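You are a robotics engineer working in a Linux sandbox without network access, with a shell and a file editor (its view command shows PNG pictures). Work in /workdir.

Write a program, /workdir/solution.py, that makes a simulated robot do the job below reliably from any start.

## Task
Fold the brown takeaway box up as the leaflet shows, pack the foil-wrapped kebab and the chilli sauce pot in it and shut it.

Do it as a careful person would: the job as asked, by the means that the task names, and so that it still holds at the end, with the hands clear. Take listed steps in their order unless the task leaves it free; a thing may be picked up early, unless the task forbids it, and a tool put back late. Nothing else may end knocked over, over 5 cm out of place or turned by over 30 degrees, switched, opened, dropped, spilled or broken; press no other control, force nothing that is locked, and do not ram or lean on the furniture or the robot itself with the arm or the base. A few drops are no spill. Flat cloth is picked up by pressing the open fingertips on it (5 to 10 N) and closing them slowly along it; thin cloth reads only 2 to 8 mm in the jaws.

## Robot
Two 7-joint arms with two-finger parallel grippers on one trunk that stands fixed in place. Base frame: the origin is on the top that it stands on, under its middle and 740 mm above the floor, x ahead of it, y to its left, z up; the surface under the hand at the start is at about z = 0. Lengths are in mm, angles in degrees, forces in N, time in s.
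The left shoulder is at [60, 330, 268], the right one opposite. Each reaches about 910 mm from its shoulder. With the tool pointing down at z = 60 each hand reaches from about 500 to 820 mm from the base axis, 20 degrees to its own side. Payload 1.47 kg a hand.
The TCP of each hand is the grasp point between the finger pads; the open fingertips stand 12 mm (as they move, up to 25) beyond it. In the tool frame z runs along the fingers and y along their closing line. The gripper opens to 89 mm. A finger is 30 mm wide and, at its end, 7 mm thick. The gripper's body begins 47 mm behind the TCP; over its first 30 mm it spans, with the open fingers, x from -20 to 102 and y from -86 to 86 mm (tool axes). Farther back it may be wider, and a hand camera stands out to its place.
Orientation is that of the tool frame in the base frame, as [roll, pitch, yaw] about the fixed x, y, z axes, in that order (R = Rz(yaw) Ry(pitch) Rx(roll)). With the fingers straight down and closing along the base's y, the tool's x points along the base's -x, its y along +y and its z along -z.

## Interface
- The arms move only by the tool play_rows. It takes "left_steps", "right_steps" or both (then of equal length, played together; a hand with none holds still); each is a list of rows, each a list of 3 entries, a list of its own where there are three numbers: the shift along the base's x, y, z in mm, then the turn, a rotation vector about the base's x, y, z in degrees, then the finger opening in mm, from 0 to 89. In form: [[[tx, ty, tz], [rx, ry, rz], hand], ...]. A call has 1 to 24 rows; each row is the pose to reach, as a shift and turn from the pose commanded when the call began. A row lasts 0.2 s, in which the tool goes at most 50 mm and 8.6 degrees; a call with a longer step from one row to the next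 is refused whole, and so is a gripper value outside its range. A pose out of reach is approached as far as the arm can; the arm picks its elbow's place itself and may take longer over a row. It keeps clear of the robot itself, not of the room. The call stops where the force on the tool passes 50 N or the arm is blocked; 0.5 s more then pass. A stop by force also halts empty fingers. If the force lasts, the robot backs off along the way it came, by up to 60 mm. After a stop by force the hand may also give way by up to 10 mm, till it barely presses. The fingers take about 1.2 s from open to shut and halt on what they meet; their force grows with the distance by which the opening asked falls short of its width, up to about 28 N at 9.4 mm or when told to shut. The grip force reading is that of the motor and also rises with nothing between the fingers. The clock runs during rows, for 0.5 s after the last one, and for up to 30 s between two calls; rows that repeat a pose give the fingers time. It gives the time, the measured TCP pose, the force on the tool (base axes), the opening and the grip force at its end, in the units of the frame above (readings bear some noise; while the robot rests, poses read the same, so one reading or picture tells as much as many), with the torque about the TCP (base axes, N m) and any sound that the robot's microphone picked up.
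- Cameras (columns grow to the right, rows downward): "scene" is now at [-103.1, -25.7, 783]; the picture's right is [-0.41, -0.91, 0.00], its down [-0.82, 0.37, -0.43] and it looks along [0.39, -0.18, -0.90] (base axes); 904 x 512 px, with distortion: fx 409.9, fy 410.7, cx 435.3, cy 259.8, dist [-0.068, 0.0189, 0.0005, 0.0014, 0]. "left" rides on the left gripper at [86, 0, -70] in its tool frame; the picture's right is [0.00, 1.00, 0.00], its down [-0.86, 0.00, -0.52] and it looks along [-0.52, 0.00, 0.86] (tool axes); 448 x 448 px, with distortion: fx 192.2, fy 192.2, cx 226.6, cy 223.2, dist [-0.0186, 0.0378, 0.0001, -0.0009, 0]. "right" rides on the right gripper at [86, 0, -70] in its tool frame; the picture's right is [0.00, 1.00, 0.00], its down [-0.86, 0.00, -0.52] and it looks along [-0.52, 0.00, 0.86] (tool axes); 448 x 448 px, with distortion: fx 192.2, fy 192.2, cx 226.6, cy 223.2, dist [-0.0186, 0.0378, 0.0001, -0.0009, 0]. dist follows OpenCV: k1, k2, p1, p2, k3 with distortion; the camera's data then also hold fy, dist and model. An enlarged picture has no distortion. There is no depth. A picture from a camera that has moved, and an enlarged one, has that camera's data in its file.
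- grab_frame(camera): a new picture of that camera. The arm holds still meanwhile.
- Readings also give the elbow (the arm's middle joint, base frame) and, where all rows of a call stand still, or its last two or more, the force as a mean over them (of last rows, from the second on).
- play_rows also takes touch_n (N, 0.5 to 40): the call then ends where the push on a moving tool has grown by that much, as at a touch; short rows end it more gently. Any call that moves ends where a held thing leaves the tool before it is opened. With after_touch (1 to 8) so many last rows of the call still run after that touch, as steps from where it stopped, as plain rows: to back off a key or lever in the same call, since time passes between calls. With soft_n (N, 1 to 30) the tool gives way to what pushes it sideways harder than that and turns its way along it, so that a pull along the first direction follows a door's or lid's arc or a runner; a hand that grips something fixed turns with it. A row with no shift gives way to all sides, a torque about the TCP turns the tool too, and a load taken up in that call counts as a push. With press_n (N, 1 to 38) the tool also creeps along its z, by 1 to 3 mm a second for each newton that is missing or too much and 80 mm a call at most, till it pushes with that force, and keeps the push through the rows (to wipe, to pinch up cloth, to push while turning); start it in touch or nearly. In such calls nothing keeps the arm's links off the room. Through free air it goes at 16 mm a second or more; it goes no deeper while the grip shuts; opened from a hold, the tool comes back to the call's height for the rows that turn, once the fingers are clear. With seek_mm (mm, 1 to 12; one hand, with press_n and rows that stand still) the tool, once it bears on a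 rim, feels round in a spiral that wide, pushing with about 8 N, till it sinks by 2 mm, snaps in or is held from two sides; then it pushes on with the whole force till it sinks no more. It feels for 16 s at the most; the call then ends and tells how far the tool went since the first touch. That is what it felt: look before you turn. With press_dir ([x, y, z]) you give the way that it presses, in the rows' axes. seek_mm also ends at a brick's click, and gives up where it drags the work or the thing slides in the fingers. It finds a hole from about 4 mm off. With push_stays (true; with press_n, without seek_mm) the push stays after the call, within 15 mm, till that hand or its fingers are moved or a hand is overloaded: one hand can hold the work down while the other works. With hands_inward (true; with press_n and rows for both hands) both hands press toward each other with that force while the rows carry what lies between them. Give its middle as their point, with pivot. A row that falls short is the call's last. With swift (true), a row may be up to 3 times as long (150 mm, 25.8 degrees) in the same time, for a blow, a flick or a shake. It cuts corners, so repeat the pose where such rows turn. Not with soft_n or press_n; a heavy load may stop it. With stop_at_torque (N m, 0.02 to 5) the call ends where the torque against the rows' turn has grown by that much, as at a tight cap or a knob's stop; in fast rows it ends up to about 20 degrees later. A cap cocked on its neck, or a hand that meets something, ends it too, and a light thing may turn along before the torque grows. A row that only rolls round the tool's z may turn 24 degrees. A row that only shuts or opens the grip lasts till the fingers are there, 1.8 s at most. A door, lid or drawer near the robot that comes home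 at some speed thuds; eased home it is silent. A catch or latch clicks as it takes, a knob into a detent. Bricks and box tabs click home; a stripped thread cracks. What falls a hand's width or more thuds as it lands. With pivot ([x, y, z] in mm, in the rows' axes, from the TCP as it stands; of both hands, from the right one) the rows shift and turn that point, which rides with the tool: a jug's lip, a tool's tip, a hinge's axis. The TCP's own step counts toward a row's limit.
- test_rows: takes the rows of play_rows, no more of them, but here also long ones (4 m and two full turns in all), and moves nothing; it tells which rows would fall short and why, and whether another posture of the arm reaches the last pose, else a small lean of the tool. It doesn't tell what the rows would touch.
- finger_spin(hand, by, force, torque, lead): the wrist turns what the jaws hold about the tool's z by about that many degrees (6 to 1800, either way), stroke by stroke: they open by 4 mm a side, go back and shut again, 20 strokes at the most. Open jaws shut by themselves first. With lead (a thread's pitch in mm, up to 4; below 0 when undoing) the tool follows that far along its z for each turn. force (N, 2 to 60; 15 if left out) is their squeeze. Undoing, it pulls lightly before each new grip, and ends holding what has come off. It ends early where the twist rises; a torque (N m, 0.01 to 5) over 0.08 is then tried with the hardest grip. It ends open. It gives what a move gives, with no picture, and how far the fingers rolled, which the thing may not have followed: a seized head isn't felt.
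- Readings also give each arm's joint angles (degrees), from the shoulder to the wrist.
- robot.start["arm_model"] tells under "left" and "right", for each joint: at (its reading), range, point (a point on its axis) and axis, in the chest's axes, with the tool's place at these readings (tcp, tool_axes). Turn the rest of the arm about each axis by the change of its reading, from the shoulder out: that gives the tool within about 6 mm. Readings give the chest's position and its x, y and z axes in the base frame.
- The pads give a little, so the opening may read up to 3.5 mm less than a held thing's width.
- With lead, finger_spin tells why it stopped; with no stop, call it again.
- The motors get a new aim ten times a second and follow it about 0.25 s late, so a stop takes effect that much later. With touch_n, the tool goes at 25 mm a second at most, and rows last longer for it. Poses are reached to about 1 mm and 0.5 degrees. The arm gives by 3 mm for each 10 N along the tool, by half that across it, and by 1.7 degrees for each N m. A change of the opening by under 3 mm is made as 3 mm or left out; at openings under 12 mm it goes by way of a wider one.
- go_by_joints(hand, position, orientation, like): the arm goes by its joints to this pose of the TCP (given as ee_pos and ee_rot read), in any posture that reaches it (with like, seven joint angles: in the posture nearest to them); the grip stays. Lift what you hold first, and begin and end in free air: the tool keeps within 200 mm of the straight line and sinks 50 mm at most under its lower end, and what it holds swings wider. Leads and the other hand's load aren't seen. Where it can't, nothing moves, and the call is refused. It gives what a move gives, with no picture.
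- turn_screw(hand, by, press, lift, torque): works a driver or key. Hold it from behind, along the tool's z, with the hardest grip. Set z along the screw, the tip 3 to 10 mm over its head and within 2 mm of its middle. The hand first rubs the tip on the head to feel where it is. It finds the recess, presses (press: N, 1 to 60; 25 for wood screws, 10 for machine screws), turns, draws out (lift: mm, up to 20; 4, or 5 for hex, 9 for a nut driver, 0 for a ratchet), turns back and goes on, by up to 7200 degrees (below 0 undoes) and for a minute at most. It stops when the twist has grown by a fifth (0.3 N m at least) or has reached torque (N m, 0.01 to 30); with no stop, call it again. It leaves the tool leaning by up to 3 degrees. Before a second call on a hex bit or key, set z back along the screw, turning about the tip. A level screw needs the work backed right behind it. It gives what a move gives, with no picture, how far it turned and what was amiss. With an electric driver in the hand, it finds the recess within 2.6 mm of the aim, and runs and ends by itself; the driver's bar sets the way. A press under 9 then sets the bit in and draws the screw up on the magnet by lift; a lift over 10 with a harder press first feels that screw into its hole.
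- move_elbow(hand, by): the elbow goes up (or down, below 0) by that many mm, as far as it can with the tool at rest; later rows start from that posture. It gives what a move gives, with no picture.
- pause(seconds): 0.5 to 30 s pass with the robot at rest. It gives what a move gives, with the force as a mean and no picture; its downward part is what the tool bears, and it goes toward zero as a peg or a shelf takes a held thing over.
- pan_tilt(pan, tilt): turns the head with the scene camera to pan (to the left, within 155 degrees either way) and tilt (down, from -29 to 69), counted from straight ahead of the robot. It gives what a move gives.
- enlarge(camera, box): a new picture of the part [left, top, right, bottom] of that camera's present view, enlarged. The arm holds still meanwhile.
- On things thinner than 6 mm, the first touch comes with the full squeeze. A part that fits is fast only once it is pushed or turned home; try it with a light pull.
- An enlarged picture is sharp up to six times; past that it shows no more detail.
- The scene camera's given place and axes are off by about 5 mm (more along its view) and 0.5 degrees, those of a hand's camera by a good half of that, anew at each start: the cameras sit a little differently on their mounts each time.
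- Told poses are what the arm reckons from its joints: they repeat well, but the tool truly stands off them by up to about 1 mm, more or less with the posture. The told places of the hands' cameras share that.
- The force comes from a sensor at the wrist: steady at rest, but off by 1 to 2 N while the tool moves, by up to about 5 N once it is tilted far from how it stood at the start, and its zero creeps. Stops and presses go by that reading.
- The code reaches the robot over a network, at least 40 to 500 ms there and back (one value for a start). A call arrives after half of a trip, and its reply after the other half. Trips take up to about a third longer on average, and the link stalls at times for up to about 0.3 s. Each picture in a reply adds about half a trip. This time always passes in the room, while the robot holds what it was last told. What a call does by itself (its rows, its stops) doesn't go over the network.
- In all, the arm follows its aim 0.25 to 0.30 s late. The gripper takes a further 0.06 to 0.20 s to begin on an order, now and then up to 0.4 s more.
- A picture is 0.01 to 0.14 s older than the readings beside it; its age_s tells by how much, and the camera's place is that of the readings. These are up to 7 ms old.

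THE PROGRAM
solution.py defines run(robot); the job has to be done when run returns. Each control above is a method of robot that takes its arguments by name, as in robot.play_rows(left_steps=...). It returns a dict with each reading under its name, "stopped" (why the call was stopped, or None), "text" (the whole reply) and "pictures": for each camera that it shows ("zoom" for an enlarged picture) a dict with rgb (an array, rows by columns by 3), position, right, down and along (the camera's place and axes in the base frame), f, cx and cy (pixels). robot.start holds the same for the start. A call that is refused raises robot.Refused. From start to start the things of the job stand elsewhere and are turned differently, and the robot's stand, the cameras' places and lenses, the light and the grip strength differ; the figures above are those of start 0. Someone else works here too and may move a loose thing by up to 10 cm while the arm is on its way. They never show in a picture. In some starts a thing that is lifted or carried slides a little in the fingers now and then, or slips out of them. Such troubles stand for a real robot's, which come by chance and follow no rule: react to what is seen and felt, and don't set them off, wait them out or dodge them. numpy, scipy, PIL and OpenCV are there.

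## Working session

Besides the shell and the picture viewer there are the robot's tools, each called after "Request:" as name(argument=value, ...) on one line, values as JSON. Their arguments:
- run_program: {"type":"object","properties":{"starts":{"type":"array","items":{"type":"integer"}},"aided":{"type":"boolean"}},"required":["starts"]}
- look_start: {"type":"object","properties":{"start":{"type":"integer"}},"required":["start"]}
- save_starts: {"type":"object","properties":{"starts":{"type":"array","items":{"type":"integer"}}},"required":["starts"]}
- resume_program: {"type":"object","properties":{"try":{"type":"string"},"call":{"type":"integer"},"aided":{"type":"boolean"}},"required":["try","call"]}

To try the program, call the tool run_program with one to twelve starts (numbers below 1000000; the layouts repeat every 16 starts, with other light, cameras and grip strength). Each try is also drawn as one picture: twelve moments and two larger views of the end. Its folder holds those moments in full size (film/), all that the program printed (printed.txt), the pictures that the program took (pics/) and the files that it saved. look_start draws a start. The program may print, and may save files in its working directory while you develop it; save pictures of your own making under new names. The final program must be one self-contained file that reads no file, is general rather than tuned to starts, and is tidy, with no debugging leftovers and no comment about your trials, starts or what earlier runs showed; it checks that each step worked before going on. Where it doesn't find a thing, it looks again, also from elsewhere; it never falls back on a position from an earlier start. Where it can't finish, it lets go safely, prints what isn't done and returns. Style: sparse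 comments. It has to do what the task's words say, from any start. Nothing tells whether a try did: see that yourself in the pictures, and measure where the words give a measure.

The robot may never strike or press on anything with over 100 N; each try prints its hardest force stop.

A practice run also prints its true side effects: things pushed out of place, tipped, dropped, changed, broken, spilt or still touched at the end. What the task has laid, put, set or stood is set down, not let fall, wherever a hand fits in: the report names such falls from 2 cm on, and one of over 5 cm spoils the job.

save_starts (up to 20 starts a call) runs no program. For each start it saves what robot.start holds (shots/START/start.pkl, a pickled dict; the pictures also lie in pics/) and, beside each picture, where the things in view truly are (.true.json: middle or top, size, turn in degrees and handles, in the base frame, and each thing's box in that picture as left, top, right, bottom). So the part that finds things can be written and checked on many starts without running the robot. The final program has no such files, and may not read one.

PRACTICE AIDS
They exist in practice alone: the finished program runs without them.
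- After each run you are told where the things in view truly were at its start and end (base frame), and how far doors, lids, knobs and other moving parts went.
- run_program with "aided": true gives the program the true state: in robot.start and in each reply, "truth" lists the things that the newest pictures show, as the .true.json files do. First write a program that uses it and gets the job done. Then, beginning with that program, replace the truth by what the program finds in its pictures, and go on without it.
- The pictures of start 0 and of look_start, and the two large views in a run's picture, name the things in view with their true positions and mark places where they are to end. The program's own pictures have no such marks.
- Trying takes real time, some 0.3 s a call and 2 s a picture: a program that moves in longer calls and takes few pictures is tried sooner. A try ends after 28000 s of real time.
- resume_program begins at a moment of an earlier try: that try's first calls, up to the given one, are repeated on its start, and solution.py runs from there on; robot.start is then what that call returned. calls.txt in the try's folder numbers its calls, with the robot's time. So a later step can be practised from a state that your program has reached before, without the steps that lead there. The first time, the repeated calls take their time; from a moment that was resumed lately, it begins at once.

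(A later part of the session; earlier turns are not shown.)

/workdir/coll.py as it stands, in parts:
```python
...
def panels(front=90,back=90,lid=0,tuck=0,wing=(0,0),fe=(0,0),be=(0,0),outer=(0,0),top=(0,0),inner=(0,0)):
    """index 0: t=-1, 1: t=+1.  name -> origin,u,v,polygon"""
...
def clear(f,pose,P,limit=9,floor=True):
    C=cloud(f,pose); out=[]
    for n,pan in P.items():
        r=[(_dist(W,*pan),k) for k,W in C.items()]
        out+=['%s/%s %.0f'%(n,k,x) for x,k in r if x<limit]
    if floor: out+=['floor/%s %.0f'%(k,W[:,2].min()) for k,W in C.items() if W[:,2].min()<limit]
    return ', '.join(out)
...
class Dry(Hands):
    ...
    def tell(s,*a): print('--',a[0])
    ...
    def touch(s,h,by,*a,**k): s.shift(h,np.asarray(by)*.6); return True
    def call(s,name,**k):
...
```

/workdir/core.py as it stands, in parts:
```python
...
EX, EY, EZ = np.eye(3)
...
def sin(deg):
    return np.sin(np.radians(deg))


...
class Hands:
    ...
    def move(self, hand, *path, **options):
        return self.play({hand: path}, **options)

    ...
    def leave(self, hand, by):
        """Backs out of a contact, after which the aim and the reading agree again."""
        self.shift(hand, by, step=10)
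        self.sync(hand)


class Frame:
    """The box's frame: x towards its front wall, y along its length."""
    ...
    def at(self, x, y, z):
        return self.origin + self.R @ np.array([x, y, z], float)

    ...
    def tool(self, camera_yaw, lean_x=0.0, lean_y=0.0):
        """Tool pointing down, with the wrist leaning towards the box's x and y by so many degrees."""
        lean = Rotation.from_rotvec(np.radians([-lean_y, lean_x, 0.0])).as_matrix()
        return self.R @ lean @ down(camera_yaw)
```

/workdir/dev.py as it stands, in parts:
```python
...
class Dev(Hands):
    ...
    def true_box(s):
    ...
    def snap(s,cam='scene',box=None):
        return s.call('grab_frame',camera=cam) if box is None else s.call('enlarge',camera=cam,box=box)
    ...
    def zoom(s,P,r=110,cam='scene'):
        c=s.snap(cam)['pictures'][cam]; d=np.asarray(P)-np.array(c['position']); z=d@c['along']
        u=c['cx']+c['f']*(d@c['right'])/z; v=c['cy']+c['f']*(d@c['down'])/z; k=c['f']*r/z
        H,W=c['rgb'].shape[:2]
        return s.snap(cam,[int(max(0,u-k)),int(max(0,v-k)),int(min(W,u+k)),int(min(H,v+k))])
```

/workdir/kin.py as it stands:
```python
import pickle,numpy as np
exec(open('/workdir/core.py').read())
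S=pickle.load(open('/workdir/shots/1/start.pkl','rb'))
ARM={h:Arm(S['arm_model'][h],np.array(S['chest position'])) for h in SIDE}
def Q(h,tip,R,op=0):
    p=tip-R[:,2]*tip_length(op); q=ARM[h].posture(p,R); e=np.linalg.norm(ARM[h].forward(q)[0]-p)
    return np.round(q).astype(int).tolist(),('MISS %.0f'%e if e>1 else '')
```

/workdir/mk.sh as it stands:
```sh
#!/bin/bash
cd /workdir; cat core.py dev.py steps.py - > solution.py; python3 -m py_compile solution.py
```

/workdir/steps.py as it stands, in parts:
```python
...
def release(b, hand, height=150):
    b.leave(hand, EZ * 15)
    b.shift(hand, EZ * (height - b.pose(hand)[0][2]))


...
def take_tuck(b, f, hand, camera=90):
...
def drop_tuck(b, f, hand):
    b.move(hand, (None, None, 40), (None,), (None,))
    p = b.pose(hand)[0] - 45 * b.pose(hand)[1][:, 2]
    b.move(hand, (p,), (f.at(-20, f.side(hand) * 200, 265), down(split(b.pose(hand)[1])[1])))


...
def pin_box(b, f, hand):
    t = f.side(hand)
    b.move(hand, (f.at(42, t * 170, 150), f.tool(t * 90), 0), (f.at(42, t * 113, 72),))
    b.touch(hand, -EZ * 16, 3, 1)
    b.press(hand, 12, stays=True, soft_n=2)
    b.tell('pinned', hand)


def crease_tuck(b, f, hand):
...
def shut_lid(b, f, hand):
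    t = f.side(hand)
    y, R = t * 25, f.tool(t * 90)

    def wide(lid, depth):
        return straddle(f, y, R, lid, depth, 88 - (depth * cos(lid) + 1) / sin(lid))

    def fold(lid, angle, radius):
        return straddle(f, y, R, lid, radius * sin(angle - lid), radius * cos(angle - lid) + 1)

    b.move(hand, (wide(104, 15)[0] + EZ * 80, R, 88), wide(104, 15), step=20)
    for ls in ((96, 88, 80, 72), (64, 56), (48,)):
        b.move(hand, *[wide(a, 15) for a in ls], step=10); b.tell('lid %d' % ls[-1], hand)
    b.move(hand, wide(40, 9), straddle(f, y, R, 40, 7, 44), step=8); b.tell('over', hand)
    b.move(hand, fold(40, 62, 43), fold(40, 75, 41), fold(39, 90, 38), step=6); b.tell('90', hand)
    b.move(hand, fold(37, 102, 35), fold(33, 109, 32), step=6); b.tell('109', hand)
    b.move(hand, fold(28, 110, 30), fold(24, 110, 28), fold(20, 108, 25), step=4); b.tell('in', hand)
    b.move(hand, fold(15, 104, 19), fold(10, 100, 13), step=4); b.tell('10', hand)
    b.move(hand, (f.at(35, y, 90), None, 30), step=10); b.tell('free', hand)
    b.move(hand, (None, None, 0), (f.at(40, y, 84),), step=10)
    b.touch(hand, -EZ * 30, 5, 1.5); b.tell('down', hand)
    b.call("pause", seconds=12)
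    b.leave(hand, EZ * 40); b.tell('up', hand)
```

View /workdir/runs/040_start1/film.png

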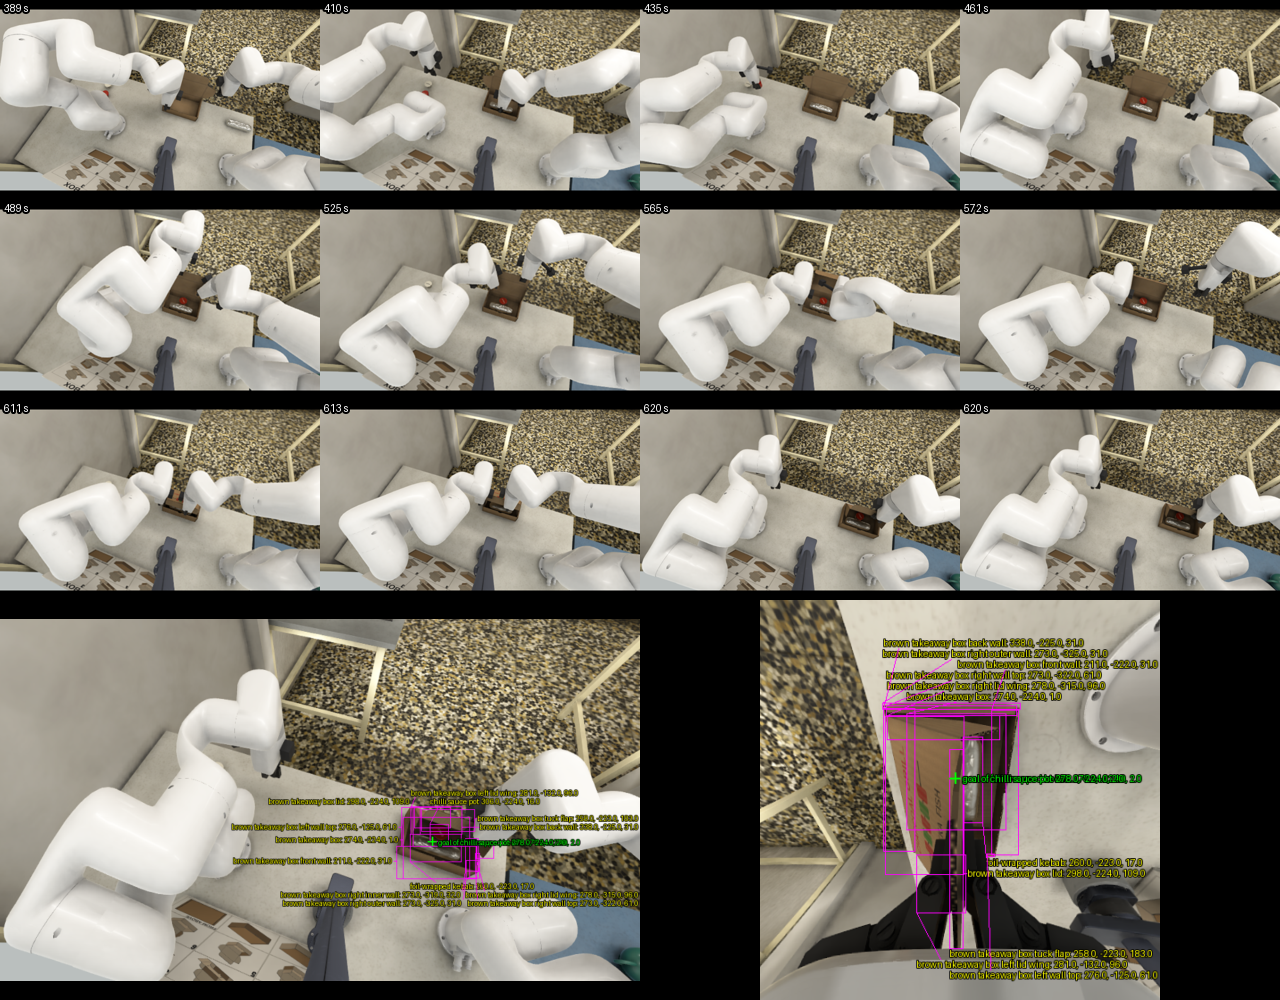

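```bash
cd /workdir && cat coll.py; cat runs/040_start1/calls.txt | sed -n '186,226p' | tr '\n' ';'
```

```text
# offline clearance of the gripper against the box's panels
exec(open('/workdir/kin.py').read())
exec(open('/workdir/steps.py').read())
def _loft(secs,step=4):
    P=[]
    for (z0,a0),(z1,a1) in zip(secs,secs[1:]):
        for k in np.linspace(0,1,int(abs(z1-z0)/step)+2):
            x0,x1,y0,y1,n=np.array(a0)*(1-k)+np.array(a1)*k; z=z0+(z1-z0)*k
            t=np.linspace(0,2*np.pi,int((x1-x0+y1-y0)*2/step)+8)
            c,s=np.cos(t),np.sin(t); r=(abs(c)**n+abs(s)**n)**(-1/n)
            P.append(np.c_[(x0+x1)/2+r*c*(x1-x0)/2,(y0+y1)/2+r*s*(y1-y0)/2,np.full_like(t,z)])
    return np.vstack(P)
_G={}
def gripper(op):
    op=round(op)
    if op not in _G:
        L=tip_length(op); h=op/2; k=52+34*op/89
        pad=_loft([(L,(-15,15,h,h+7,12)),(L-38,(-15,15,h,h+7,12))],2)
        rib=_loft([(L-9,(-8,8,h+6,h+13,8)),(L-44,(-10,10,h+6,h+14,8))],2)
        link=_loft([(L-44,(-12,12,h+2,h+15,8)),(L-62,(-13,13,h*.6+4,k,8)),(-60,(-13,13,20,k,8)),(-77,(-13,13,20,55,8))])
        m=np.array([1,-1,1])
        _G[op]={'pad':np.vstack([pad,pad*m]),'rib':np.vstack([rib,rib*m]),'link':np.vstack([link,link*m]),
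          'body':_loft([(-47,(-20,20,-42,42,3)),(-77,(-24,24,-52,52,3)),(-115,(-37,37,-52,52,2.5)),(-160,(-45,45,-45,45,2)),(-240,(-45,45,-45,45,2))],6),
          'cam':_loft([(-47,(15,102,-22,22,8)),(-77,(15,102,-26,26,8)),(-140,(30,60,-22,22,8))],5)}
    return _G[op]
def panels(front=90,back=90,lid=0,tuck=0,wing=(0,0),fe=(0,0),be=(0,0),outer=(0,0),top=(0,0),inner=(0,0)):
    """index 0: t=-1, 1: t=+1.  name -> origin,u,v,polygon"""
    P={}
    def d(side,a): return np.array([side*cos(a),0,sin(a)])
    def rect(l,w): return [(0,-w),(l,-w),(l,w),(0,w)]
    EAR=[(3,0),(57,0),(57,35),(43,58.5),(7,58.5),(3,55)]
    WING=[(2,0),(6,12),(16,26),(31,39),(50,48),(75,54),(100,54),(119,0)]
    of=np.array([63.5,0,1.]); ob=np.array([-63.5,0,1.])
    P['front']=(of,d(1,front),EY,rect(59.5,98)); P['back']=(ob,d(-1,back),EY,rect(60,98))
    ol=ob+60*d(-1,back); P['lid']=(ol,d(-1,back+lid),EY,rect(123.5,93))
    P['tuck']=(ol+123.5*d(-1,back+lid),d(-1,back+lid+tuck),EY,[(0,-89),(40,-89),(55,-72),(55,72),(40,89),(0,89)])
    for i,t in enumerate((-1,1)):
        n='-+'[i]
        P['fe'+n]=(of+t*98.5*EY,d(1,front),t*EY*cos(fe[i])+d(1,front+90)*sin(fe[i]),EAR)
        P['be'+n]=(ob+t*98.5*EY,d(-1,back),t*EY*cos(be[i])+d(-1,back+90)*sin(be[i]),EAR)
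        P['wing'+n]=(ol+t*93*EY,d(-1,back+lid),t*EY*cos(wing[i])+d(-1,back+lid+90)*sin(wing[i]),WING)
        e=lambda a:np.array([0,t*cos(a),sin(a)])
        o=np.array([0,t*101,1.]); P['outer'+n]=(o,e(outer[i]),EX,rect(60,64))
        o=o+60*e(outer[i])+4.5*e(outer[i]+top[i]); P['inner'+n]=(o,e(outer[i]+top[i]+inner[i]),EX,[(0,-61),(59,-58),(59,58),(0,61)])
    return P
def _dist(W,o,u,v,poly):
    n=np.cross(u,v); q=np.c_[(W-o)@u,(W-o)@v]; h=(W-o)@n
    A=np.array(poly,float); B=np.roll(A,-1,0); E=B-A
    rel=q[:,None]-A; k=np.clip((rel*E).sum(2)/(E*E).sum(1),0,1)
    e=np.linalg.norm(rel-k[...,None]*E,axis=2).min(1)
    c=E[:,0]*rel[...,1]-E[:,1]*rel[...,0]; inside=(c>=0).all(1)|(c<=0).all(1)
    dist=np.where(inside,abs(h),np.hypot(e,h))
    near=inside&(abs(h)<2.5)
    if near.any() and (h[near].min()<0<h[near].max()): return -e[near].max()
    return dist.min()-0.9
def cloud(f,pose):
    tip,R,op=pose; p=np.asarray(tip)-R[:,2]*tip_length(op)
    return {k:(p+G@R.T-f.origin)@f.R for k,G in gripper(op).items()}
def clear(f,pose,P,limit=9,floor=True):
    C=cloud(f,pose); out=[]
    for n,pan in P.items():
        r=[(_dist(W,*pan),k) for k,W in C.items()]
        out+=['%s/%s %.0f'%(n,k,x) for x,k in r if x<limit]
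    if floor: out+=['floor/%s %.0f'%(k,W[:,2].min()) for k,W in C.items() if W[:,2].min()<limit]
    return ', '.join(out)
def apart(f,a,b):
    from scipy.spatial import cKDTree
    A=np.vstack(list(cloud(f,a).values())); B=np.vstack(list(cloud(f,b).values()))
    return round(cKDTree(A).query(B)[0].min())
class Dry(Hands):
    """plays rows without physics; reports the least clearance per call"""
    def __init__(s,f,P,names=('lid','wing','tuck'),limit=12):
        class R: start=S
        super().__init__(R); s.f=f; s.P=P; s.names=names; s.limit=limit; s.last=dict(S); s.n=0; s.quiet=False
        for h in SIDE: s.last[h+'_grip_width']=2; s.last[h+'_contact_force']=[0,0,0]
    def put(s,h,tip,R,op):
        s.opening[h]=op; s.aim[h]=(np.asarray(tip,float)-R[:,2]*tip_length(op),R)
    def measured(s,h): return s.aim[h] if hasattr(s,'aim') else super().measured(h)
    def tell(s,*a): print('--',a[0])
    def q(s,h): pass
    def swing(s,h,tip,R): s.put(h,tip,R,s.opening[h])
    def touch(s,h,by,*a,**k): s.shift(h,np.asarray(by)*.6); return True
    def call(s,name,**k):
        if name=='play_rows':
            worst={}; n=len(k.get('left_steps') or k.get('right_steps')); qs={}
            for i in range(n):
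                now={h:s.pose(h) for h in SIDE}
                for h in SIDE:
                    if h+'_steps' in k:
                        t,r,g=k[h+'_steps'][i]; R=Rotation.from_rotvec(np.radians(r)).as_matrix()@s.aim[h][1]
                        assert np.linalg.norm(np.array(t)-(k[h+'_steps'][i-1][0] if i else 0))<=50
                        now[h]=(s.aim[h][0]+t+R[:,2]*tip_length(g),R,g); C=cloud(s.f,now[h])
                        qs.setdefault(h,[]).append(Q(h,*now[h])[0])
                        for part,W in C.items():
                            if part not in('pad','rib'): worst[h[0]+':floor/'+part]=min(worst.get(h[0]+':floor/'+part,99),W[:,2].min())
                            for nm,pan in s.P.items():
                                if nm.startswith(s.names):
                                    key=h[0]+':'+nm+'/'+part; worst[key]=min(worst.get(key,99),_dist(W,*pan))
                if np.linalg.norm(now['left'][0]-now['right'][0])<330: worst['hands']=min(worst.get('hands',99),apart(s.f,now['left'],now['right'])-15)
            s.n+=1
            txt=' '.join('%s J1 %d..%d J4<%d J5 %d..%d J6>%d J7 %d..%d'%(h[0],q[:,0].min(),q[:,0].max(),q[:,3].max(),q[:,4].min(),q[:,4].max(),q[:,5].min(),q[:,6].min(),q[:,6].max()) for h,q in ((h,np.array(v)) for h,v in qs.items()))
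            print(s.n,txt,'|',', '.join('%s %.0f'%x for x in worst.items() if x[1]<s.limit))
        return dict(stopped=None,text='')
186 512.0 s play_rows;187 524.6 s pause;188 527.9 s play_rows;189 528.0 s grab_frame;190 530.4 s play_rows;191 533.5 s play_rows;192 534.9 s play_rows;193 536.7 s play_rows;194 539.1 s play_rows;195 542.9 s play_rows;196 546.5 s play_rows;197 549.3 s play_rows;198 552.4 s play_rows;199 565.0 s pause;200 568.0 s play_rows;201 569.8 s play_rows;202 572.2 s play_rows;203 572.3 s grab_frame;204 575.8 s play_rows;205 579.0 s play_rows;206 581.2 s play_rows;207 582.6 s play_rows;208 583.6 s play_rows;209 585.1 s play_rows;210 586.9 s play_rows;211 588.8 s play_rows;212 590.7 s play_rows;213 592.1 s play_rows;214 593.3 s play_rows;215 594.8 s play_rows;216 598.4 s play_rows;217 611.0 s pause;218 612.1 s play_rows;219 613.2 s play_rows;220 613.3 s grab_frame;221 614.4 s play_rows;222 615.6 s play_rows;223 617.2 s play_rows;224 619.4 s play_rows;225 619.5 s grab_frame;226 619.7 s enlarge;
```

```bash
cd /workdir && cat > /tmp/b.py <<'EOF'
exec(open('/workdir/coll.py').read())
f=Frame(298,0,180)
for ly,Y in ((0,113),(15,113),(25,112),(35,110)):
  for X in (42,0,-30):
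    pose=(f.at(X,-Y,62+15*sin(ly)),f.tool(-90,0,-ly),0)
    print(ly,X,np.round(Q('left',*pose)[0]))
    for lid,tuck in ((16,53),(30,53),(42,53),(50,53),(50,75),(55,100),(66,108),(80,100)):
        P={k:v for k,v in panels(lid=lid,tuck=tuck,wing=(93,93)).items() if k.startswith(('lid','tuck','wing'))}
        c=clear(f,pose,P,8,False)
        if c: print('    ',lid,tuck,c)
EOF
python3 /tmp/b.py
```

```text
0 42 [ 48 -20   0 163   0  37 138]
     16 53 tuck/body -3, wing-/link 8, wing-/body 2
     30 53 lid/link 6, lid/body 1, tuck/body -4, wing-/link 6, wing-/body 1
     42 53 lid/link 6, lid/body -0, tuck/body 1, wing-/pad 7, wing-/link 6, wing-/body -6
     50 53 lid/link 6, lid/body -0, tuck/body 2, wing-/pad 6, wing-/link 6, wing-/body -0
     50 75 lid/link 6, lid/body -0, tuck/body 2, wing-/pad 6, wing-/link 6, wing-/body -0
     55 100 lid/link 6, lid/body 1, tuck/body 4, wing-/pad 5, wing-/link 6, wing-/body 4
     66 108 lid/pad 6, lid/link 7, wing-/pad 4, wing-/link 7
     80 100 lid/pad 4, wing-/pad 4
0 0 [ 42 -14   0 158   0  36 132]
     16 53 lid/link 6, lid/body -5, tuck/body -9, wing-/pad 6, wing-/link 6, wing-/body -25
     30 53 lid/link 6, lid/body -4, tuck/body -2, wing-/pad 6, wing-/link 6, wing-/body -17
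     42 53 lid/link 6, lid/body -2, tuck/body 2, wing-/pad 5, wing-/link 6, wing-/body -7
     50 53 lid/pad 8, lid/link 6, lid/body 0, tuck/body 5, wing-/pad 4, wing-/link 6, wing-/body 0
     50 75 lid/pad 8, lid/link 6, lid/body 0, tuck/body 5, wing-/pad 4, wing-/link 6, wing-/body 0
     55 100 lid/pad 4, lid/link 6, lid/body 5, wing-/pad 4, wing-/link 6, wing-/body 5
     66 108 lid/pad 4, wing-/pad 4
     80 100 lid/pad 4, wing-/pad 4
0 -30 [ 39  -9   0 153   0  36 129]
     16 53 lid/link 6, lid/body -6, tuck/body -8, wing-/pad 5, wing-/link 6, wing-/body -24
     30 53 lid/pad 6, lid/link 6, lid/body -3, tuck/body -0, wing-/pad 4, wing-/link 6, wing-/body -13
     42 53 lid/pad 4, lid/link 6, lid/body 3, wing-/pad 4, wing-/link 6, wing-/body 3
     50 53 lid/pad 4, lid/link 6, wing-/pad 4, wing-/link 6
     50 75 lid/pad 4, lid/link 6, wing-/pad 4, wing-/link 6
     55 100 lid/pad 4, lid/link 8, wing-/pad 4, wing-/link 8
     66 108 lid/pad 4, wing-/pad 4
     80 100 lid/pad 4, wing-/pad 4
15 42 [ 43 -28   0 172  24  28 113]
     55 100 wing-/pad 7
     66 108 wing-/pad 6
     80 100 lid/pad 7, wing-/pad 5
15 0 [ 38 -20   0 165  26  28 105]
     30 53 wing-/pad 8
     42 53 wing-/pad 7
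     50 53 wing-/pad 6
     50 75 wing-/pad 6
     55 100 wing-/pad 6
     66 108 wing-/pad 5
     80 100 lid/pad 5, wing-/pad 5
15 -30 [ 34 -14   0 160  27  28 101]
     16 53 wing-/pad 6
     30 53 wing-/pad 6
     42 53 wing-/pad 5
     50 53 lid/pad 8, wing-/pad 5
     50 75 lid/pad 8, wing-/pad 5
     55 100 lid/pad 7, wing-/pad 5
     66 108 lid/pad 5, wing-/pad 5
     80 100 lid/pad 5, wing-/pad 5
25 42 [ 41 -31   0 175  46  26  90]
     50 53 wing-/pad 7
     50 75 wing-/pad 7
     55 100 wing-/pad 7
     66 108 wing-/pad 6
     80 100 lid/pad 6, wing-/pad 5
25 0 [ 35 -21   0 167  49  27  82]
     30 53 wing-/pad 7
     42 53 wing-/pad 6
     50 53 wing-/pad 6
     50 75 wing-/pad 6
     55 100 wing-/pad 6
     66 108 wing-/pad 5
     80 100 lid/pad 5, wing-/pad 5
25 -30 [ 31 -15   0 162  49  29  78]
     16 53 wing-/pad 6
     30 53 wing-/pad 5
     42 53 wing-/pad 5
     50 53 lid/pad 7, wing-/pad 5
     50 75 lid/pad 7, wing-/pad 5
     55 100 lid/pad 6, wing-/pad 5
     66 108 lid/pad 5, wing-/pad 5
     80 100 lid/pad 8, wing-/pad 8
35 42 [ 35 -31   0 176  67  31  67]
     50 53 wing-/pad 6
     50 75 wing-/pad 6
     55 100 wing-/pad 6
     66 108 wing-/pad 5
     80 100 lid/pad 4, wing-/pad 4
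35 0 [ 29 -21   0 168  67  33  60]
     30 53 wing-/pad 6
     42 53 wing-/pad 5
     50 53 wing-/pad 5
     50 75 wing-/pad 5
     55 100 wing-/pad 5
     66 108 lid/pad 7, wing-/pad 4
     80 100 lid/pad 7, wing-/pad 7
35 -30 [ 26 -14   0 162  66  34  58]
     16 53 wing-/pad 5
     30 53 wing-/pad 5
     42 53 wing-/pad 4
     50 53 lid/pad 5, wing-/pad 4
     50 75 lid/pad 5, wing-/pad 4
     55 100 lid/pad 4, wing-/pad 4
     66 108 lid/pad 4, wing-/pad 4
```

```bash
cd /workdir && python3 - <<'EOF'
s=open('steps.py').read()
s=s.replace("b.move(hand, (f.at(42, t * 170, 150), f.tool(t * 90), 0), (f.at(42, t * 113, 72),))","b.move(hand, (f.at(35, t * 170, 150), f.tool(t * 90, 0, t * 20), 0), (f.at(35, t * 111, 69),))")
open('steps.py','w').write(s)
EOF
./mk.sh <<'EOF'
def run(robot):
    b=Dev(robot); f=b.true_box(); L='left'; R='right'
    b.opening[R]=0; b.opening[L]=0
    b.skip=('wall top','inner','outer','ear')
    pin_box(b,f,L); drop_tuck(b,f,R); take_tuck(b,f,R,-90); crease_tuck(b,f,R); b.snap(); b.tell('creased')
    shut_lid(b,f,R); b.snap(); b.tell('shut')
    release(b,L); b.move(L,(f.at(42,-250,150),)); b.move(R,(f.at(42,250,150),)); b.zoom(f.at(0,0,30),150); b.tell('end')
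EOF
```

```text
(no output)
```

Request:
resume_program(try="039_start1", call=189, aided=true)

```text
start 1: the program ran to its end; ended at 619 s after 37 calls; force stops 0; side effects: tk box lid is still touched; tk box flap is still touched; picture: runs/041_start1/film.png
truly, at the start (base frame, mm): brown takeaway box middle [207.0, 136.0, 1.0], turned 91.0 degrees; foil-wrapped kebab middle [280.0, -190.0, 15.0], turned 116.0 degrees; brown takeaway box inside top [203.0, 136.0, 2.0], turned 91.0 degrees; chilli sauce pot middle [213.0, 473.0, 14.0], turned -95.0 degrees; pickle pot middle [85.0, 490.0, 14.0], turned 90.0 degrees; brown takeaway box left front ear middle [302.0, 12.0, 1.0], turned to -0.0 degrees (shut 90.0, open 0.0); brown takeaway box front wall middle [300.0, 139.0, 1.0], turned to 0.0 degrees (shut 90.0, open 0.0); brown takeaway box left outer wall middle [210.0, 6.0, 1.0], turned to 0.0 degrees (shut 90.0, open 0.0); brown takeaway box left wall top middle [211.0, -27.0, 1.0], turned to 0.0 degrees (shut 90.0, open 0.0); garlic sauce pot middle [285.0, 490.0, 14.0], turned 90.0 degrees; brown takeaway box left inner wall middle [212.0, -59.0, 1.0], turned to 0.0 degrees (shut 90.0, open 0.0); brown takeaway box right front ear middle [295.0, 266.0, 1.0], turned to -0.0 degrees (shut 90.0, open 0.0); brown takeaway box right outer wall middle [203.0, 267.0, 1.0], turned to 0.0 degrees (shut 90.0, open 0.0); brown takeaway box left back ear middle [118.0, 7.0, 1.0], turned to 0.0 degrees (shut 90.0, open 0.0); brown takeaway box back wall middle [113.0, 134.0, 1.0], turned to -0.0 degrees (shut 90.0, open 0.0); brown takeaway box right wall top middle [203.0, 300.0, 1.0], turned to 0.0 degrees (shut 90.0, open 0.0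)
truly, at the end (base frame, mm): brown takeaway box middle [269.0, -227.0, 1.0], turned -90.0 degrees; foil-wrapped kebab middle [255.0, -226.0, 17.0], turned -90.0 degrees; brown takeaway box inside top [273.0, -227.0, 2.0], turned -90.0 degrees; chilli sauce pot middle [300.0, -227.0, 16.0], turned 42.0 degrees; brown takeaway box tuck flap middle [253.0, -227.0, 130.0], turned to 143.3 degrees (shut 90.0, open 0.0); brown takeaway box lid middle [292.0, -226.0, 109.0], turned to 38.4 degrees (shut 90.0, open 0.0); brown takeaway box right lid wing middle [273.0, -318.0, 97.0], turned to 92.9 degrees (shut 90.0, open 0.0); brown takeaway box right wall top middle [269.0, -325.0, 61.0], turned to 89.0 degrees (shut 90.0, open 0.0); brown takeaway box left lid wing middle [272.0, -135.0, 97.0], turned to 93.3 degrees (shut 90.0, open 0.0); brown takeaway box front wall middle [205.0, -227.0, 31.0], turned to 89.8 degrees (shut 90.0, open 0.0); brown takeaway box right inner wall middle [269.0, -322.0, 32.0], turned to 90.3 degrees (shut 90.0, open 0.0); brown takeaway box right outer wall middle [269.0, -328.0, 31.0], turned to 89.6 degrees (shut 90.0, open 0.0); brown takeaway box right front ear middle [234.0, -325.0, 30.0], turned to 89.6 degrees (shut 90.0, open 0.0); brown takeaway box back wall middle [332.0, -226.0, 31.0], turned to 91.0 degrees (shut 90.0, open 0.0); brown takeaway box left wall top middle [268.0, -128.0, 61.0], turned to 88.7 degrees (shut 90.0, open 0.0); brown takeaway box left inner wall middle [268.0, -131.0, 32.0], turned to 90.6 degrees (shut 90.0, open 0.0)
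truly, parts that move: brown takeaway box left front ear turns from 90 (shut) to 0 (open) degrees: -0 at the start, -0 to -0 on the way, -0 at the end; brown takeaway box front wall turns from 90 (shut) to 0 (open) degrees: 0 at the start, 0 to 89.9 on the way, 89.8 at the end; brown takeaway box left outer wall turns from 90 (shut) to 0 (open) degrees: 0 at the start, 0 to 90.4 on the way, 89.6 at the end; brown takeaway box left wall top turns from 90 (shut) to 0 (open) degrees: 0 at the start, 0 to 88.7 on the way, 88.7 at the end; brown takeaway box left inner wall turns from 90 (shut) to 0 (open) degrees: 0 at the start, 0 to 90.7 on the way, 90.6 at the end; brown takeaway box right front ear turns from 90 (shut) to 0 (open) degrees: -0 at the start, -0 to 89.6 on the way, 89.6 at the end; brown takeaway box right outer wall turns from 90 (shut) to 0 (open) degrees: 0 at the start, 0 to 89.6 on the way, 89.6 at the end; brown takeaway box left back ear turns from 90 (shut) to 0 (open) degrees: 0 at the start, 0 to 0 on the way, 0 at the end
#3 pinned box 298.4 -0.6 -179.7  | back=90 front=90 Llidwing=93 Rlidwing=93 tuckflap=2 | l tip[35.0, -110.8, 57.5] f[0.2, -0.7, 9.3]
#8 took box 298.4 -0.8 -179.7  | back=90 front=90 Llidwing=93 Rlidwing=93 | r tip[-65.4, 57.5, 214.8] f[-0.1, 0.5, 0.0]
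#10 tuck box 298.6 -0.8 -179.7  | back=87 front=90 Llidwing=93 lid=-26 Rlidwing=93 tuckflap=91 | r tip[-99.8, 57.0, 183.5] f[-0.6, 2.0, 4.0]
   q right [48.6, -17.2, 11.0, 156.1, -91.6, 46.9, 43.0]
#13 tuck box 298.3 -1.0 -179.9  | back=91 front=90 Llidwing=93 lid=-8 Rlidwing=93 tuckflap=52 | r tip[-19.4, 199.6, 265.7] f[0.1, 0.1, 0.3]
#14 creased box 298.3 -1.0 -179.9  | back=91 front=90 Llidwing=93 lid=-8 Rlidwing=93 tuckflap=52
#17 lid 72 box 298.4 -1.0 -179.8  | back=91 front=90 Llidwing=93 lid=17 Rlidwing=93 tuckflap=52 | r tip[13.5, 24.4, 163.7] f[-0.9, 0.4, -0.1]
#18 lid 56 box 298.4 -0.9 -179.8  | front=90 Llidwing=93 lid=32 Rlidwing=93 tuckflap=52 | r tip[38.5, 24.3, 148.5] f[-0.7, 0.6, 1.0]
#19 lid 48 box 298.4 -0.9 -179.8  | front=90 Llidwing=93 lid=40 Rlidwing=93 tuckflap=52 | r tip[48.4, 24.0, 138.3] f[-0.2, 0.4, 1.4]
#20 over box 298.1 -1.3 -180.0  | front=90 Llidwing=93 lid=48 Rlidwing=93 tuckflap=54 | r tip[48.7, 24.3, 133.4] f[-0.0, 0.7, 0.7]
#21 90 box 298.1 -1.5 -179.9  | front=90 Llidwing=93 lid=48 Rlidwing=93 tuckflap=93 | r tip[25.8, 24.4, 109.8] f[0.6, 1.4, 1.5]
#22 109 box 298.4 -1.4 -179.7  | front=90 Llidwing=93 lid=55 Rlidwing=93 tuckflap=106 | r tip[20.5, 23.3, 99.0] f[2.3, 0.1, 3.3]
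#23 in box 298.4 -1.4 -179.7  | front=90 Llidwing=93 lid=67 Rlidwing=93 tuckflap=112 | r tip[17.5, 23.6, 79.8] f[1.0, 1.1, 4.2]
#24 10 box 298.4 -1.4 -179.7  | front=90 Llidwing=93 lid=73 Rlidwing=93 tuckflap=101 | r tip[20.0, 23.6, 70.4] f[1.5, -0.1, 3.2]
   [25] stopped in row 3 (right hand): the held thing left the tool; the commanded pose is now the measured one
#26 free box 298.4 -1.7 -179.7  | front=90 Llidwing=93 lid=72 Rlidwing=93 tuckflap=112 | r tip[35.2, 24.3, 90.4] f[1.6, 4.7, 5.2]
#28 down box 298.6 -1.4 -179.7  | front=90 Llidwing=93 lid=78 Rlidwing=93 tuckflap=111 | r tip[39.8, 24.2, 84.9] f[3.7, 4.1, 7.1]
#30 up box 296.6 -2.7 -180.8  | front=90 Llidwing=93 lid=55 Rlidwing=93 tuckflap=128 | r tip[35.7, 23.9, 122.7] f[-2.1, 2.6, 1.2]
#31 shut box 296.6 -2.7 -180.8  | front=90 Llidwing=93 lid=55 Rlidwing=93 tuckflap=129
#37 end box 268.6 -226.5 -179.7  | back=91 front=90 Llidwing=93 lid=38 Rlidwing=93 tuckflap=143
```

```bash
cd /workdir && python3 - <<'EOF'
s=open('steps.py').read()
i=s.index("    b.move(hand, fold(15, 104, 19), fold(10, 100, 13), step=4)")
s=s[:i]+'''    b.move(hand, fold(16, 104, 20), step=4); b.tell('16', hand)
    half = b.opening[hand] / 2
    for x, z in ((5, 74), (25, 71), (42, 68)):
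        b.move(hand, (f.at(x + half, y, z),), step=6); b.tell('slide', hand)
    b.touch(hand, -EZ * 15, 5, 1); b.tell('down', hand)
    b.call("pause", seconds=12); b.tell('dwell', hand)
    b.leave(hand, EZ * 50); b.tell('up', hand)
'''
open('steps.py','w').write(s)
EOF
./mk.sh <<'EOF'
def run(robot):
    b=Dev(robot); f=b.true_box(); L='left'; R='right'
    b.opening[R]=0; b.opening[L]=0
    b.skip=('wall top','inner','outer','ear')
    pin_box(b,f,L); drop_tuck(b,f,R); take_tuck(b,f,R,-90); crease_tuck(b,f,R); b.snap(); b.tell('creased')
    shut_lid(b,f,R); b.snap(); b.tell('shut')
    release(b,L); b.move(L,(f.at(42,-250,150),)); b.move(R,(f.at(42,250,150),)); b.call('pause',seconds=10); b.zoom(f.at(0,0,30),150); b.tell('end')
EOF
```

```text
(no output)
```

Request:
resume_program(try="039_start1", call=189, aided=true)

```text
start 1: the program ran to its end; ended at 631 s after 39 calls; force stops 0; side effects: none; picture: runs/042_start1/film.png
truly, at the start (base frame, mm): brown takeaway box middle [207.0, 136.0, 1.0], turned 91.0 degrees; foil-wrapped kebab middle [280.0, -190.0, 15.0], turned 116.0 degrees; brown takeaway box inside top [203.0, 136.0, 2.0], turned 91.0 degrees; chilli sauce pot middle [213.0, 473.0, 14.0], turned -95.0 degrees; pickle pot middle [85.0, 490.0, 14.0], turned 90.0 degrees; brown takeaway box left front ear middle [302.0, 12.0, 1.0], turned to -0.0 degrees (shut 90.0, open 0.0); brown takeaway box front wall middle [300.0, 139.0, 1.0], turned to 0.0 degrees (shut 90.0, open 0.0); brown takeaway box left outer wall middle [210.0, 6.0, 1.0], turned to 0.0 degrees (shut 90.0, open 0.0); brown takeaway box left wall top middle [211.0, -27.0, 1.0], turned to 0.0 degrees (shut 90.0, open 0.0); garlic sauce pot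 middle [285.0, 490.0, 14.0], turned 90.0 degrees; brown takeaway box left inner wall middle [212.0, -59.0, 1.0], turned to 0.0 degrees (shut 90.0, open 0.0); brown takeaway box right front ear middle [295.0, 266.0, 1.0], turned to -0.0 degrees (shut 90.0, open 0.0); brown takeaway box right outer wall middle [203.0, 267.0, 1.0], turned to 0.0 degrees (shut 90.0, open 0.0); brown takeaway box left back ear middle [118.0, 7.0, 1.0], turned to 0.0 degrees (shut 90.0, open 0.0); brown takeaway box back wall middle [113.0, 134.0, 1.0], turned to -0.0 degrees (shut 90.0, open 0.0); brown takeaway box right wall top middle [203.0, 300.0, 1.0], turned to 0.0 degrees (shut 90.0, open 0.0)
truly, at the end (base frame, mm): brown takeaway box middle [297.0, -3.0, 1.0], turned -90.0 degrees; foil-wrapped kebab middle [283.0, -2.0, 17.0], turned -90.0 degrees; brown takeaway box inside top [301.0, -3.0, 2.0], turned -90.0 degrees; chilli sauce pot middle [328.0, -3.0, 16.0], turned 42.0 degrees; brown takeaway box right wall top middle [296.0, -101.0, 61.0], turned to 88.9 degrees (shut 90.0, open 0.0); brown takeaway box left wall top middle [297.0, 96.0, 61.0], turned to 88.7 degrees (shut 90.0, open 0.0); brown takeaway box right front ear middle [261.0, -101.0, 30.0], turned to 89.6 degrees (shut 90.0, open 0.0); brown takeaway box right outer wall middle [296.0, -104.0, 31.0], turned to 89.6 degrees (shut 90.0, open 0.0); brown takeaway box right inner wall middle [296.0, -99.0, 32.0], turned to 90.4 degrees (shut 90.0, open 0.0); brown takeaway box right lid wing middle [295.0, -94.0, 36.0], turned to 92.9 degrees (shut 90.0, open 0.0); brown takeaway box left front ear middle [262.0, 96.0, 30.0], turned to 89.6 degrees (shut 90.0, open 0.0); brown takeaway box left outer wall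 middle [297.0, 98.0, 31.0], turned to 89.6 degrees (shut 90.0, open 0.0); brown takeaway box left inner wall middle [297.0, 93.0, 32.0], turned to 90.6 degrees (shut 90.0, open 0.0); brown takeaway box left lid wing middle [296.0, 89.0, 36.0], turned to 93.3 degrees (shut 90.0, open 0.0); brown takeaway box lid middle [297.0, -3.0, 59.0], turned to 90.9 degrees (shut 90.0, open 0.0); garlic sauce pot middle [285.0, 490.0, 14.0], turned 90.0 degrees
truly, parts that move: brown takeaway box left front ear turns from 90 (shut) to 0 (open) degrees: -0 at the start, -0 to 89.6 on the way, 89.6 at the end; brown takeaway box front wall turns from 90 (shut) to 0 (open) degrees: 0 at the start, 0 to 89.9 on the way, 89.4 at the end; brown takeaway box left outer wall turns from 90 (shut) to 0 (open) degrees: 0 at the start, 0 to 90.4 on the way, 89.6 at the end; brown takeaway box left wall top turns from 90 (shut) to 0 (open) degrees: 0 at the start, 0 to 88.7 on the way, 88.7 at the end; brown takeaway box left inner wall turns from 90 (shut) to 0 (open) degrees: 0 at the start, 0 to 90.7 on the way, 90.6 at the end; brown takeaway box right front ear turns from 90 (shut) to 0 (open) degrees: -0 at the start, -0 to 89.6 on the way, 89.6 at the end; brown takeaway box right outer wall turns from 90 (shut) to 0 (open) degrees: 0 at the start, 0 to 89.6 on the way, 89.6 at the end; brown takeaway box left back ear turns from 90 (shut) to 0 (open) degrees: 0 at the start, 0 to 0 on the way, 0 at the end
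ack=87 front=90 Llidwing=93 lid=-25 Rlidwing=93 tuckflap=91 | r tip[-98.9, 57.5, 184.0] f[-1.1, 2.5, 4.5]
   q right [47.7, -17.4, 11.8, 156.2, -91.7, 46.4, 43.0]
#13 tuck box 298.7 -0.7 -179.6  | back=91 front=90 Llidwing=93 lid=-8 Rlidwing=93 tuckflap=52 | r tip[-18.3, 199.2, 264.6] f[0.2, -0.0, -0.2]
#14 creased box 298.7 -0.7 -179.6  | back=91 front=90 Llidwing=93 lid=-8 Rlidwing=93 tuckflap=52
#17 lid 72 box 298.8 -1.2 -179.5  | back=91 front=90 Llidwing=93 lid=17 Rlidwing=93 tuckflap=52 | r tip[13.8, 23.8, 163.6] f[-0.6, 0.4, 0.8]
#18 lid 56 box 298.9 -1.1 -179.5  | front=90 Llidwing=93 lid=32 Rlidwing=93 tuckflap=52 | r tip[39.6, 24.5, 149.1] f[-1.0, 0.0, 0.3]
#19 lid 48 box 298.9 -1.1 -179.5  | front=90 Llidwing=93 lid=40 Rlidwing=93 tuckflap=52 | r tip[49.7, 24.3, 138.2] f[-0.8, -0.4, 0.7]
#20 over box 298.6 -1.4 -179.7  | front=90 Llidwing=93 lid=48 Rlidwing=93 tuckflap=53 | r tip[48.8, 24.2, 133.8] f[0.2, -0.0, 1.2]
#21 90 box 298.6 -1.7 -179.7  | front=90 Llidwing=93 lid=49 Rlidwing=93 tuckflap=90 | r tip[27.3, 23.8, 109.3] f[1.1, 0.6, 1.3]
#22 109 box 298.6 -1.7 -179.7  | front=90 Llidwing=93 lid=54 Rlidwing=93 tuckflap=107 | r tip[20.2, 23.4, 98.9] f[2.3, -0.6, 2.9]
#23 in box 298.6 -1.7 -179.7  | front=90 Llidwing=93 lid=67 Rlidwing=93 tuckflap=110 | r tip[18.1, 23.6, 79.9] f[0.9, 1.1, 4.2]
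#24 16 box 298.6 -1.7 -179.7  | front=90 Llidwing=93 lid=69 Rlidwing=93 tuckflap=104 | r tip[19.9, 23.7, 76.3] f[1.1, 0.1, 4.0]
   [25] stopped in row 3 (right hand): the held thing left the tool; the commanded pose is now the measured one
#26 slide box 297.6 -2.1 -180.2  | front=90 Llidwing=93 lid=77 Rlidwing=93 tuckflap=100 | r tip[41.8, 23.2, 74.3] f[-1.2, 0.4, 1.2]
#27 slide box 297.4 -2.3 -180.3  | front=90 Llidwing=93 lid=82 Rlidwing=93 tuckflap=97 | r tip[62.0, 23.7, 71.0] f[-0.7, 0.9, 1.1]
#28 slide box 297.1 -2.4 -180.5  | front=89 Llidwing=93 lid=85 Rlidwing=93 tuckflap=94 | r tip[79.2, 24.0, 68.1] f[0.5, 0.3, 0.3]
#29 down box 297.1 -2.7 -180.6  | front=89 Llidwing=93 lid=91 Rlidwing=93 tuckflap=89 | r tip[78.0, 23.6, 57.7] f[0.7, -0.2, 1.8]
#30 dwell box 297.1 -2.7 -180.6  | front=89 Llidwing=93 lid=91 Rlidwing=93 tuckflap=89 | r tip[78.9, 23.9, 57.8] f[-0.1, 0.4, 1.4]
#31 up box 297.1 -2.7 -180.6  | front=89 Llidwing=93 lid=91 Rlidwing=93 tuckflap=89 | r tip[79.2, 24.0, 107.8] f[0.4, 0.1, -0.1]
#32 shut box 297.1 -2.7 -180.6  | front=89 Llidwing=93 lid=91 Rlidwing=93 tuckflap=89
#39 end box 296.7 -2.7 -180.3  | Llidwing=93 lid=91 Rlidwing=93
```

```bash
cd /workdir
cp steps.py tmp/steps_v1.py; cp core.py tmp/core_v1.py; ls runs/042_start1/pics | tail -2
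```

```text
280_zoom.json
280_zoom.png
```

View /workdir/runs/042_start1/film.png

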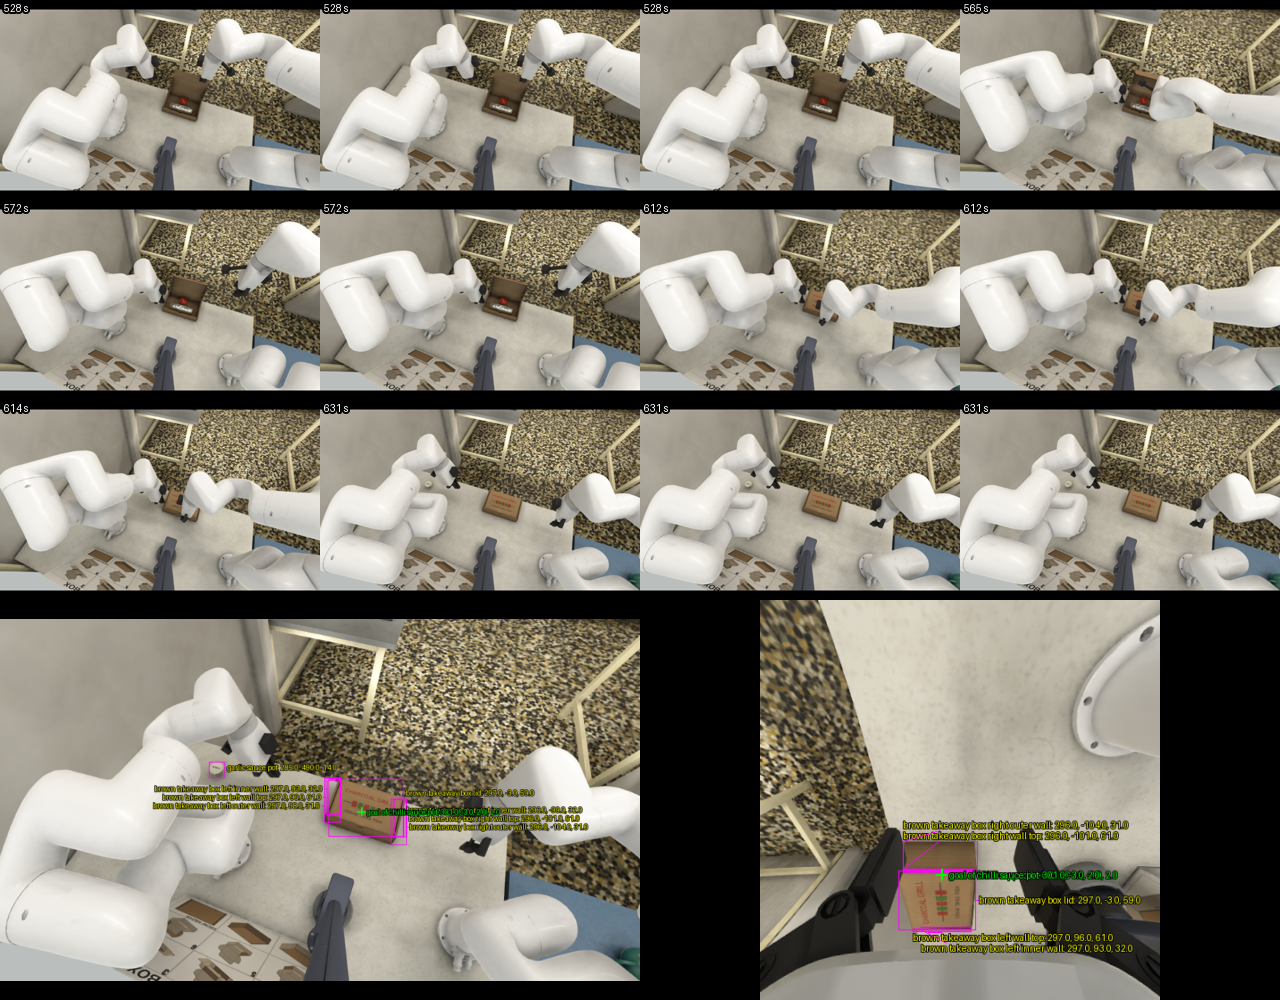

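```bash
cd /workdir && cat cam.py && cat kin.py && ls shots/0 shots/0/pics && python3 - <<'EOF'
from PIL import Image, ImageDraw
W,H=452,256
M=Image.new('RGB',(W*4,H*4))
for i in range(16):
    im=Image.open(f'shots/{i}/pics/000_scene.png').resize((W,H),Image.LANCZOS); ImageDraw.Draw(im).text((4,4),str(i),fill=(255,255,0))
    M.paste(im,(i%4*W,i//4*H))
M.save('tmp/m16.png')
EOF
```

```text
import numpy as np, cv2, json
def load(f):
    c=json.load(open(f[:-4]+'.json')); c['rgb']=cv2.imread(f)[:,:,::-1]
    for k in ('position','right','down','along'): c[k]=np.array(c[k],float)
    return c
def proj(c,P):
    d=np.asarray(P,float)-c['position']
    z=d@c['along']; x=d@c['right']/z; y=d@c['down']/z
    if c.get('dist') is not None:
        k1,k2,p1,p2,k3=c['dist']; r2=x*x+y*y; s=1+k1*r2+k2*r2*r2+k3*r2**3
        x,y=x*s+2*p1*x*y+p2*(r2+2*x*x), y*s+p1*(r2+2*y*y)+2*p2*x*y
    return np.stack([c['cx']+c['f']*x,c['cy']+c.get('fy',c['f'])*y],-1)
def ray(c,uv):
    K=np.array([[c['f'],0,c['cx']],[0,c.get('fy',c['f']),c['cy']],[0,0,1]])
    d=np.array(c['dist'],float) if c.get('dist') is not None else np.zeros(5)
    p=cv2.undistortPoints(np.array(uv,float).reshape(-1,1,2),K,d).reshape(-1,2)
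    return p[:,:1]*c['right']+p[:,1:]*c['down']+c['along']
def hit(c,uv,z):
    r=ray(c,uv); return c['position']+r*((z-c['position'][2])/r[:,2:])
def warp(c,O,U,V,w,h):
    g=np.array(O)+np.arange(w)[None,:,None]*np.array(U)+np.arange(h)[:,None,None]*np.array(V)
    m=proj(c,g).astype(np.float32)
    return cv2.remap(np.ascontiguousarray(c['rgb']),m[...,0],m[...,1],cv2.INTER_CUBIC)
import pickle,numpy as np
exec(open('/workdir/core.py').read())
S=pickle.load(open('/workdir/shots/1/start.pkl','rb'))
ARM={h:Arm(S['arm_model'][h],np.array(S['chest position'])) for h in SIDE}
def Q(h,tip,R,op=0):
    p=tip-R[:,2]*tip_length(op); q=ARM[h].posture(p,R); e=np.linalg.norm(ARM[h].forward(q)[0]-p)
    return np.round(q).astype(int).tolist(),('MISS %.0f'%e if e>1 else '')
shots/0:
pics
start.pkl

shots/0/pics:
000_left.json
000_left.png
000_left.true.json
000_right.json
000_right.png
000_right.true.json
000_scene.json
000_scene.png
000_scene.true.json
```

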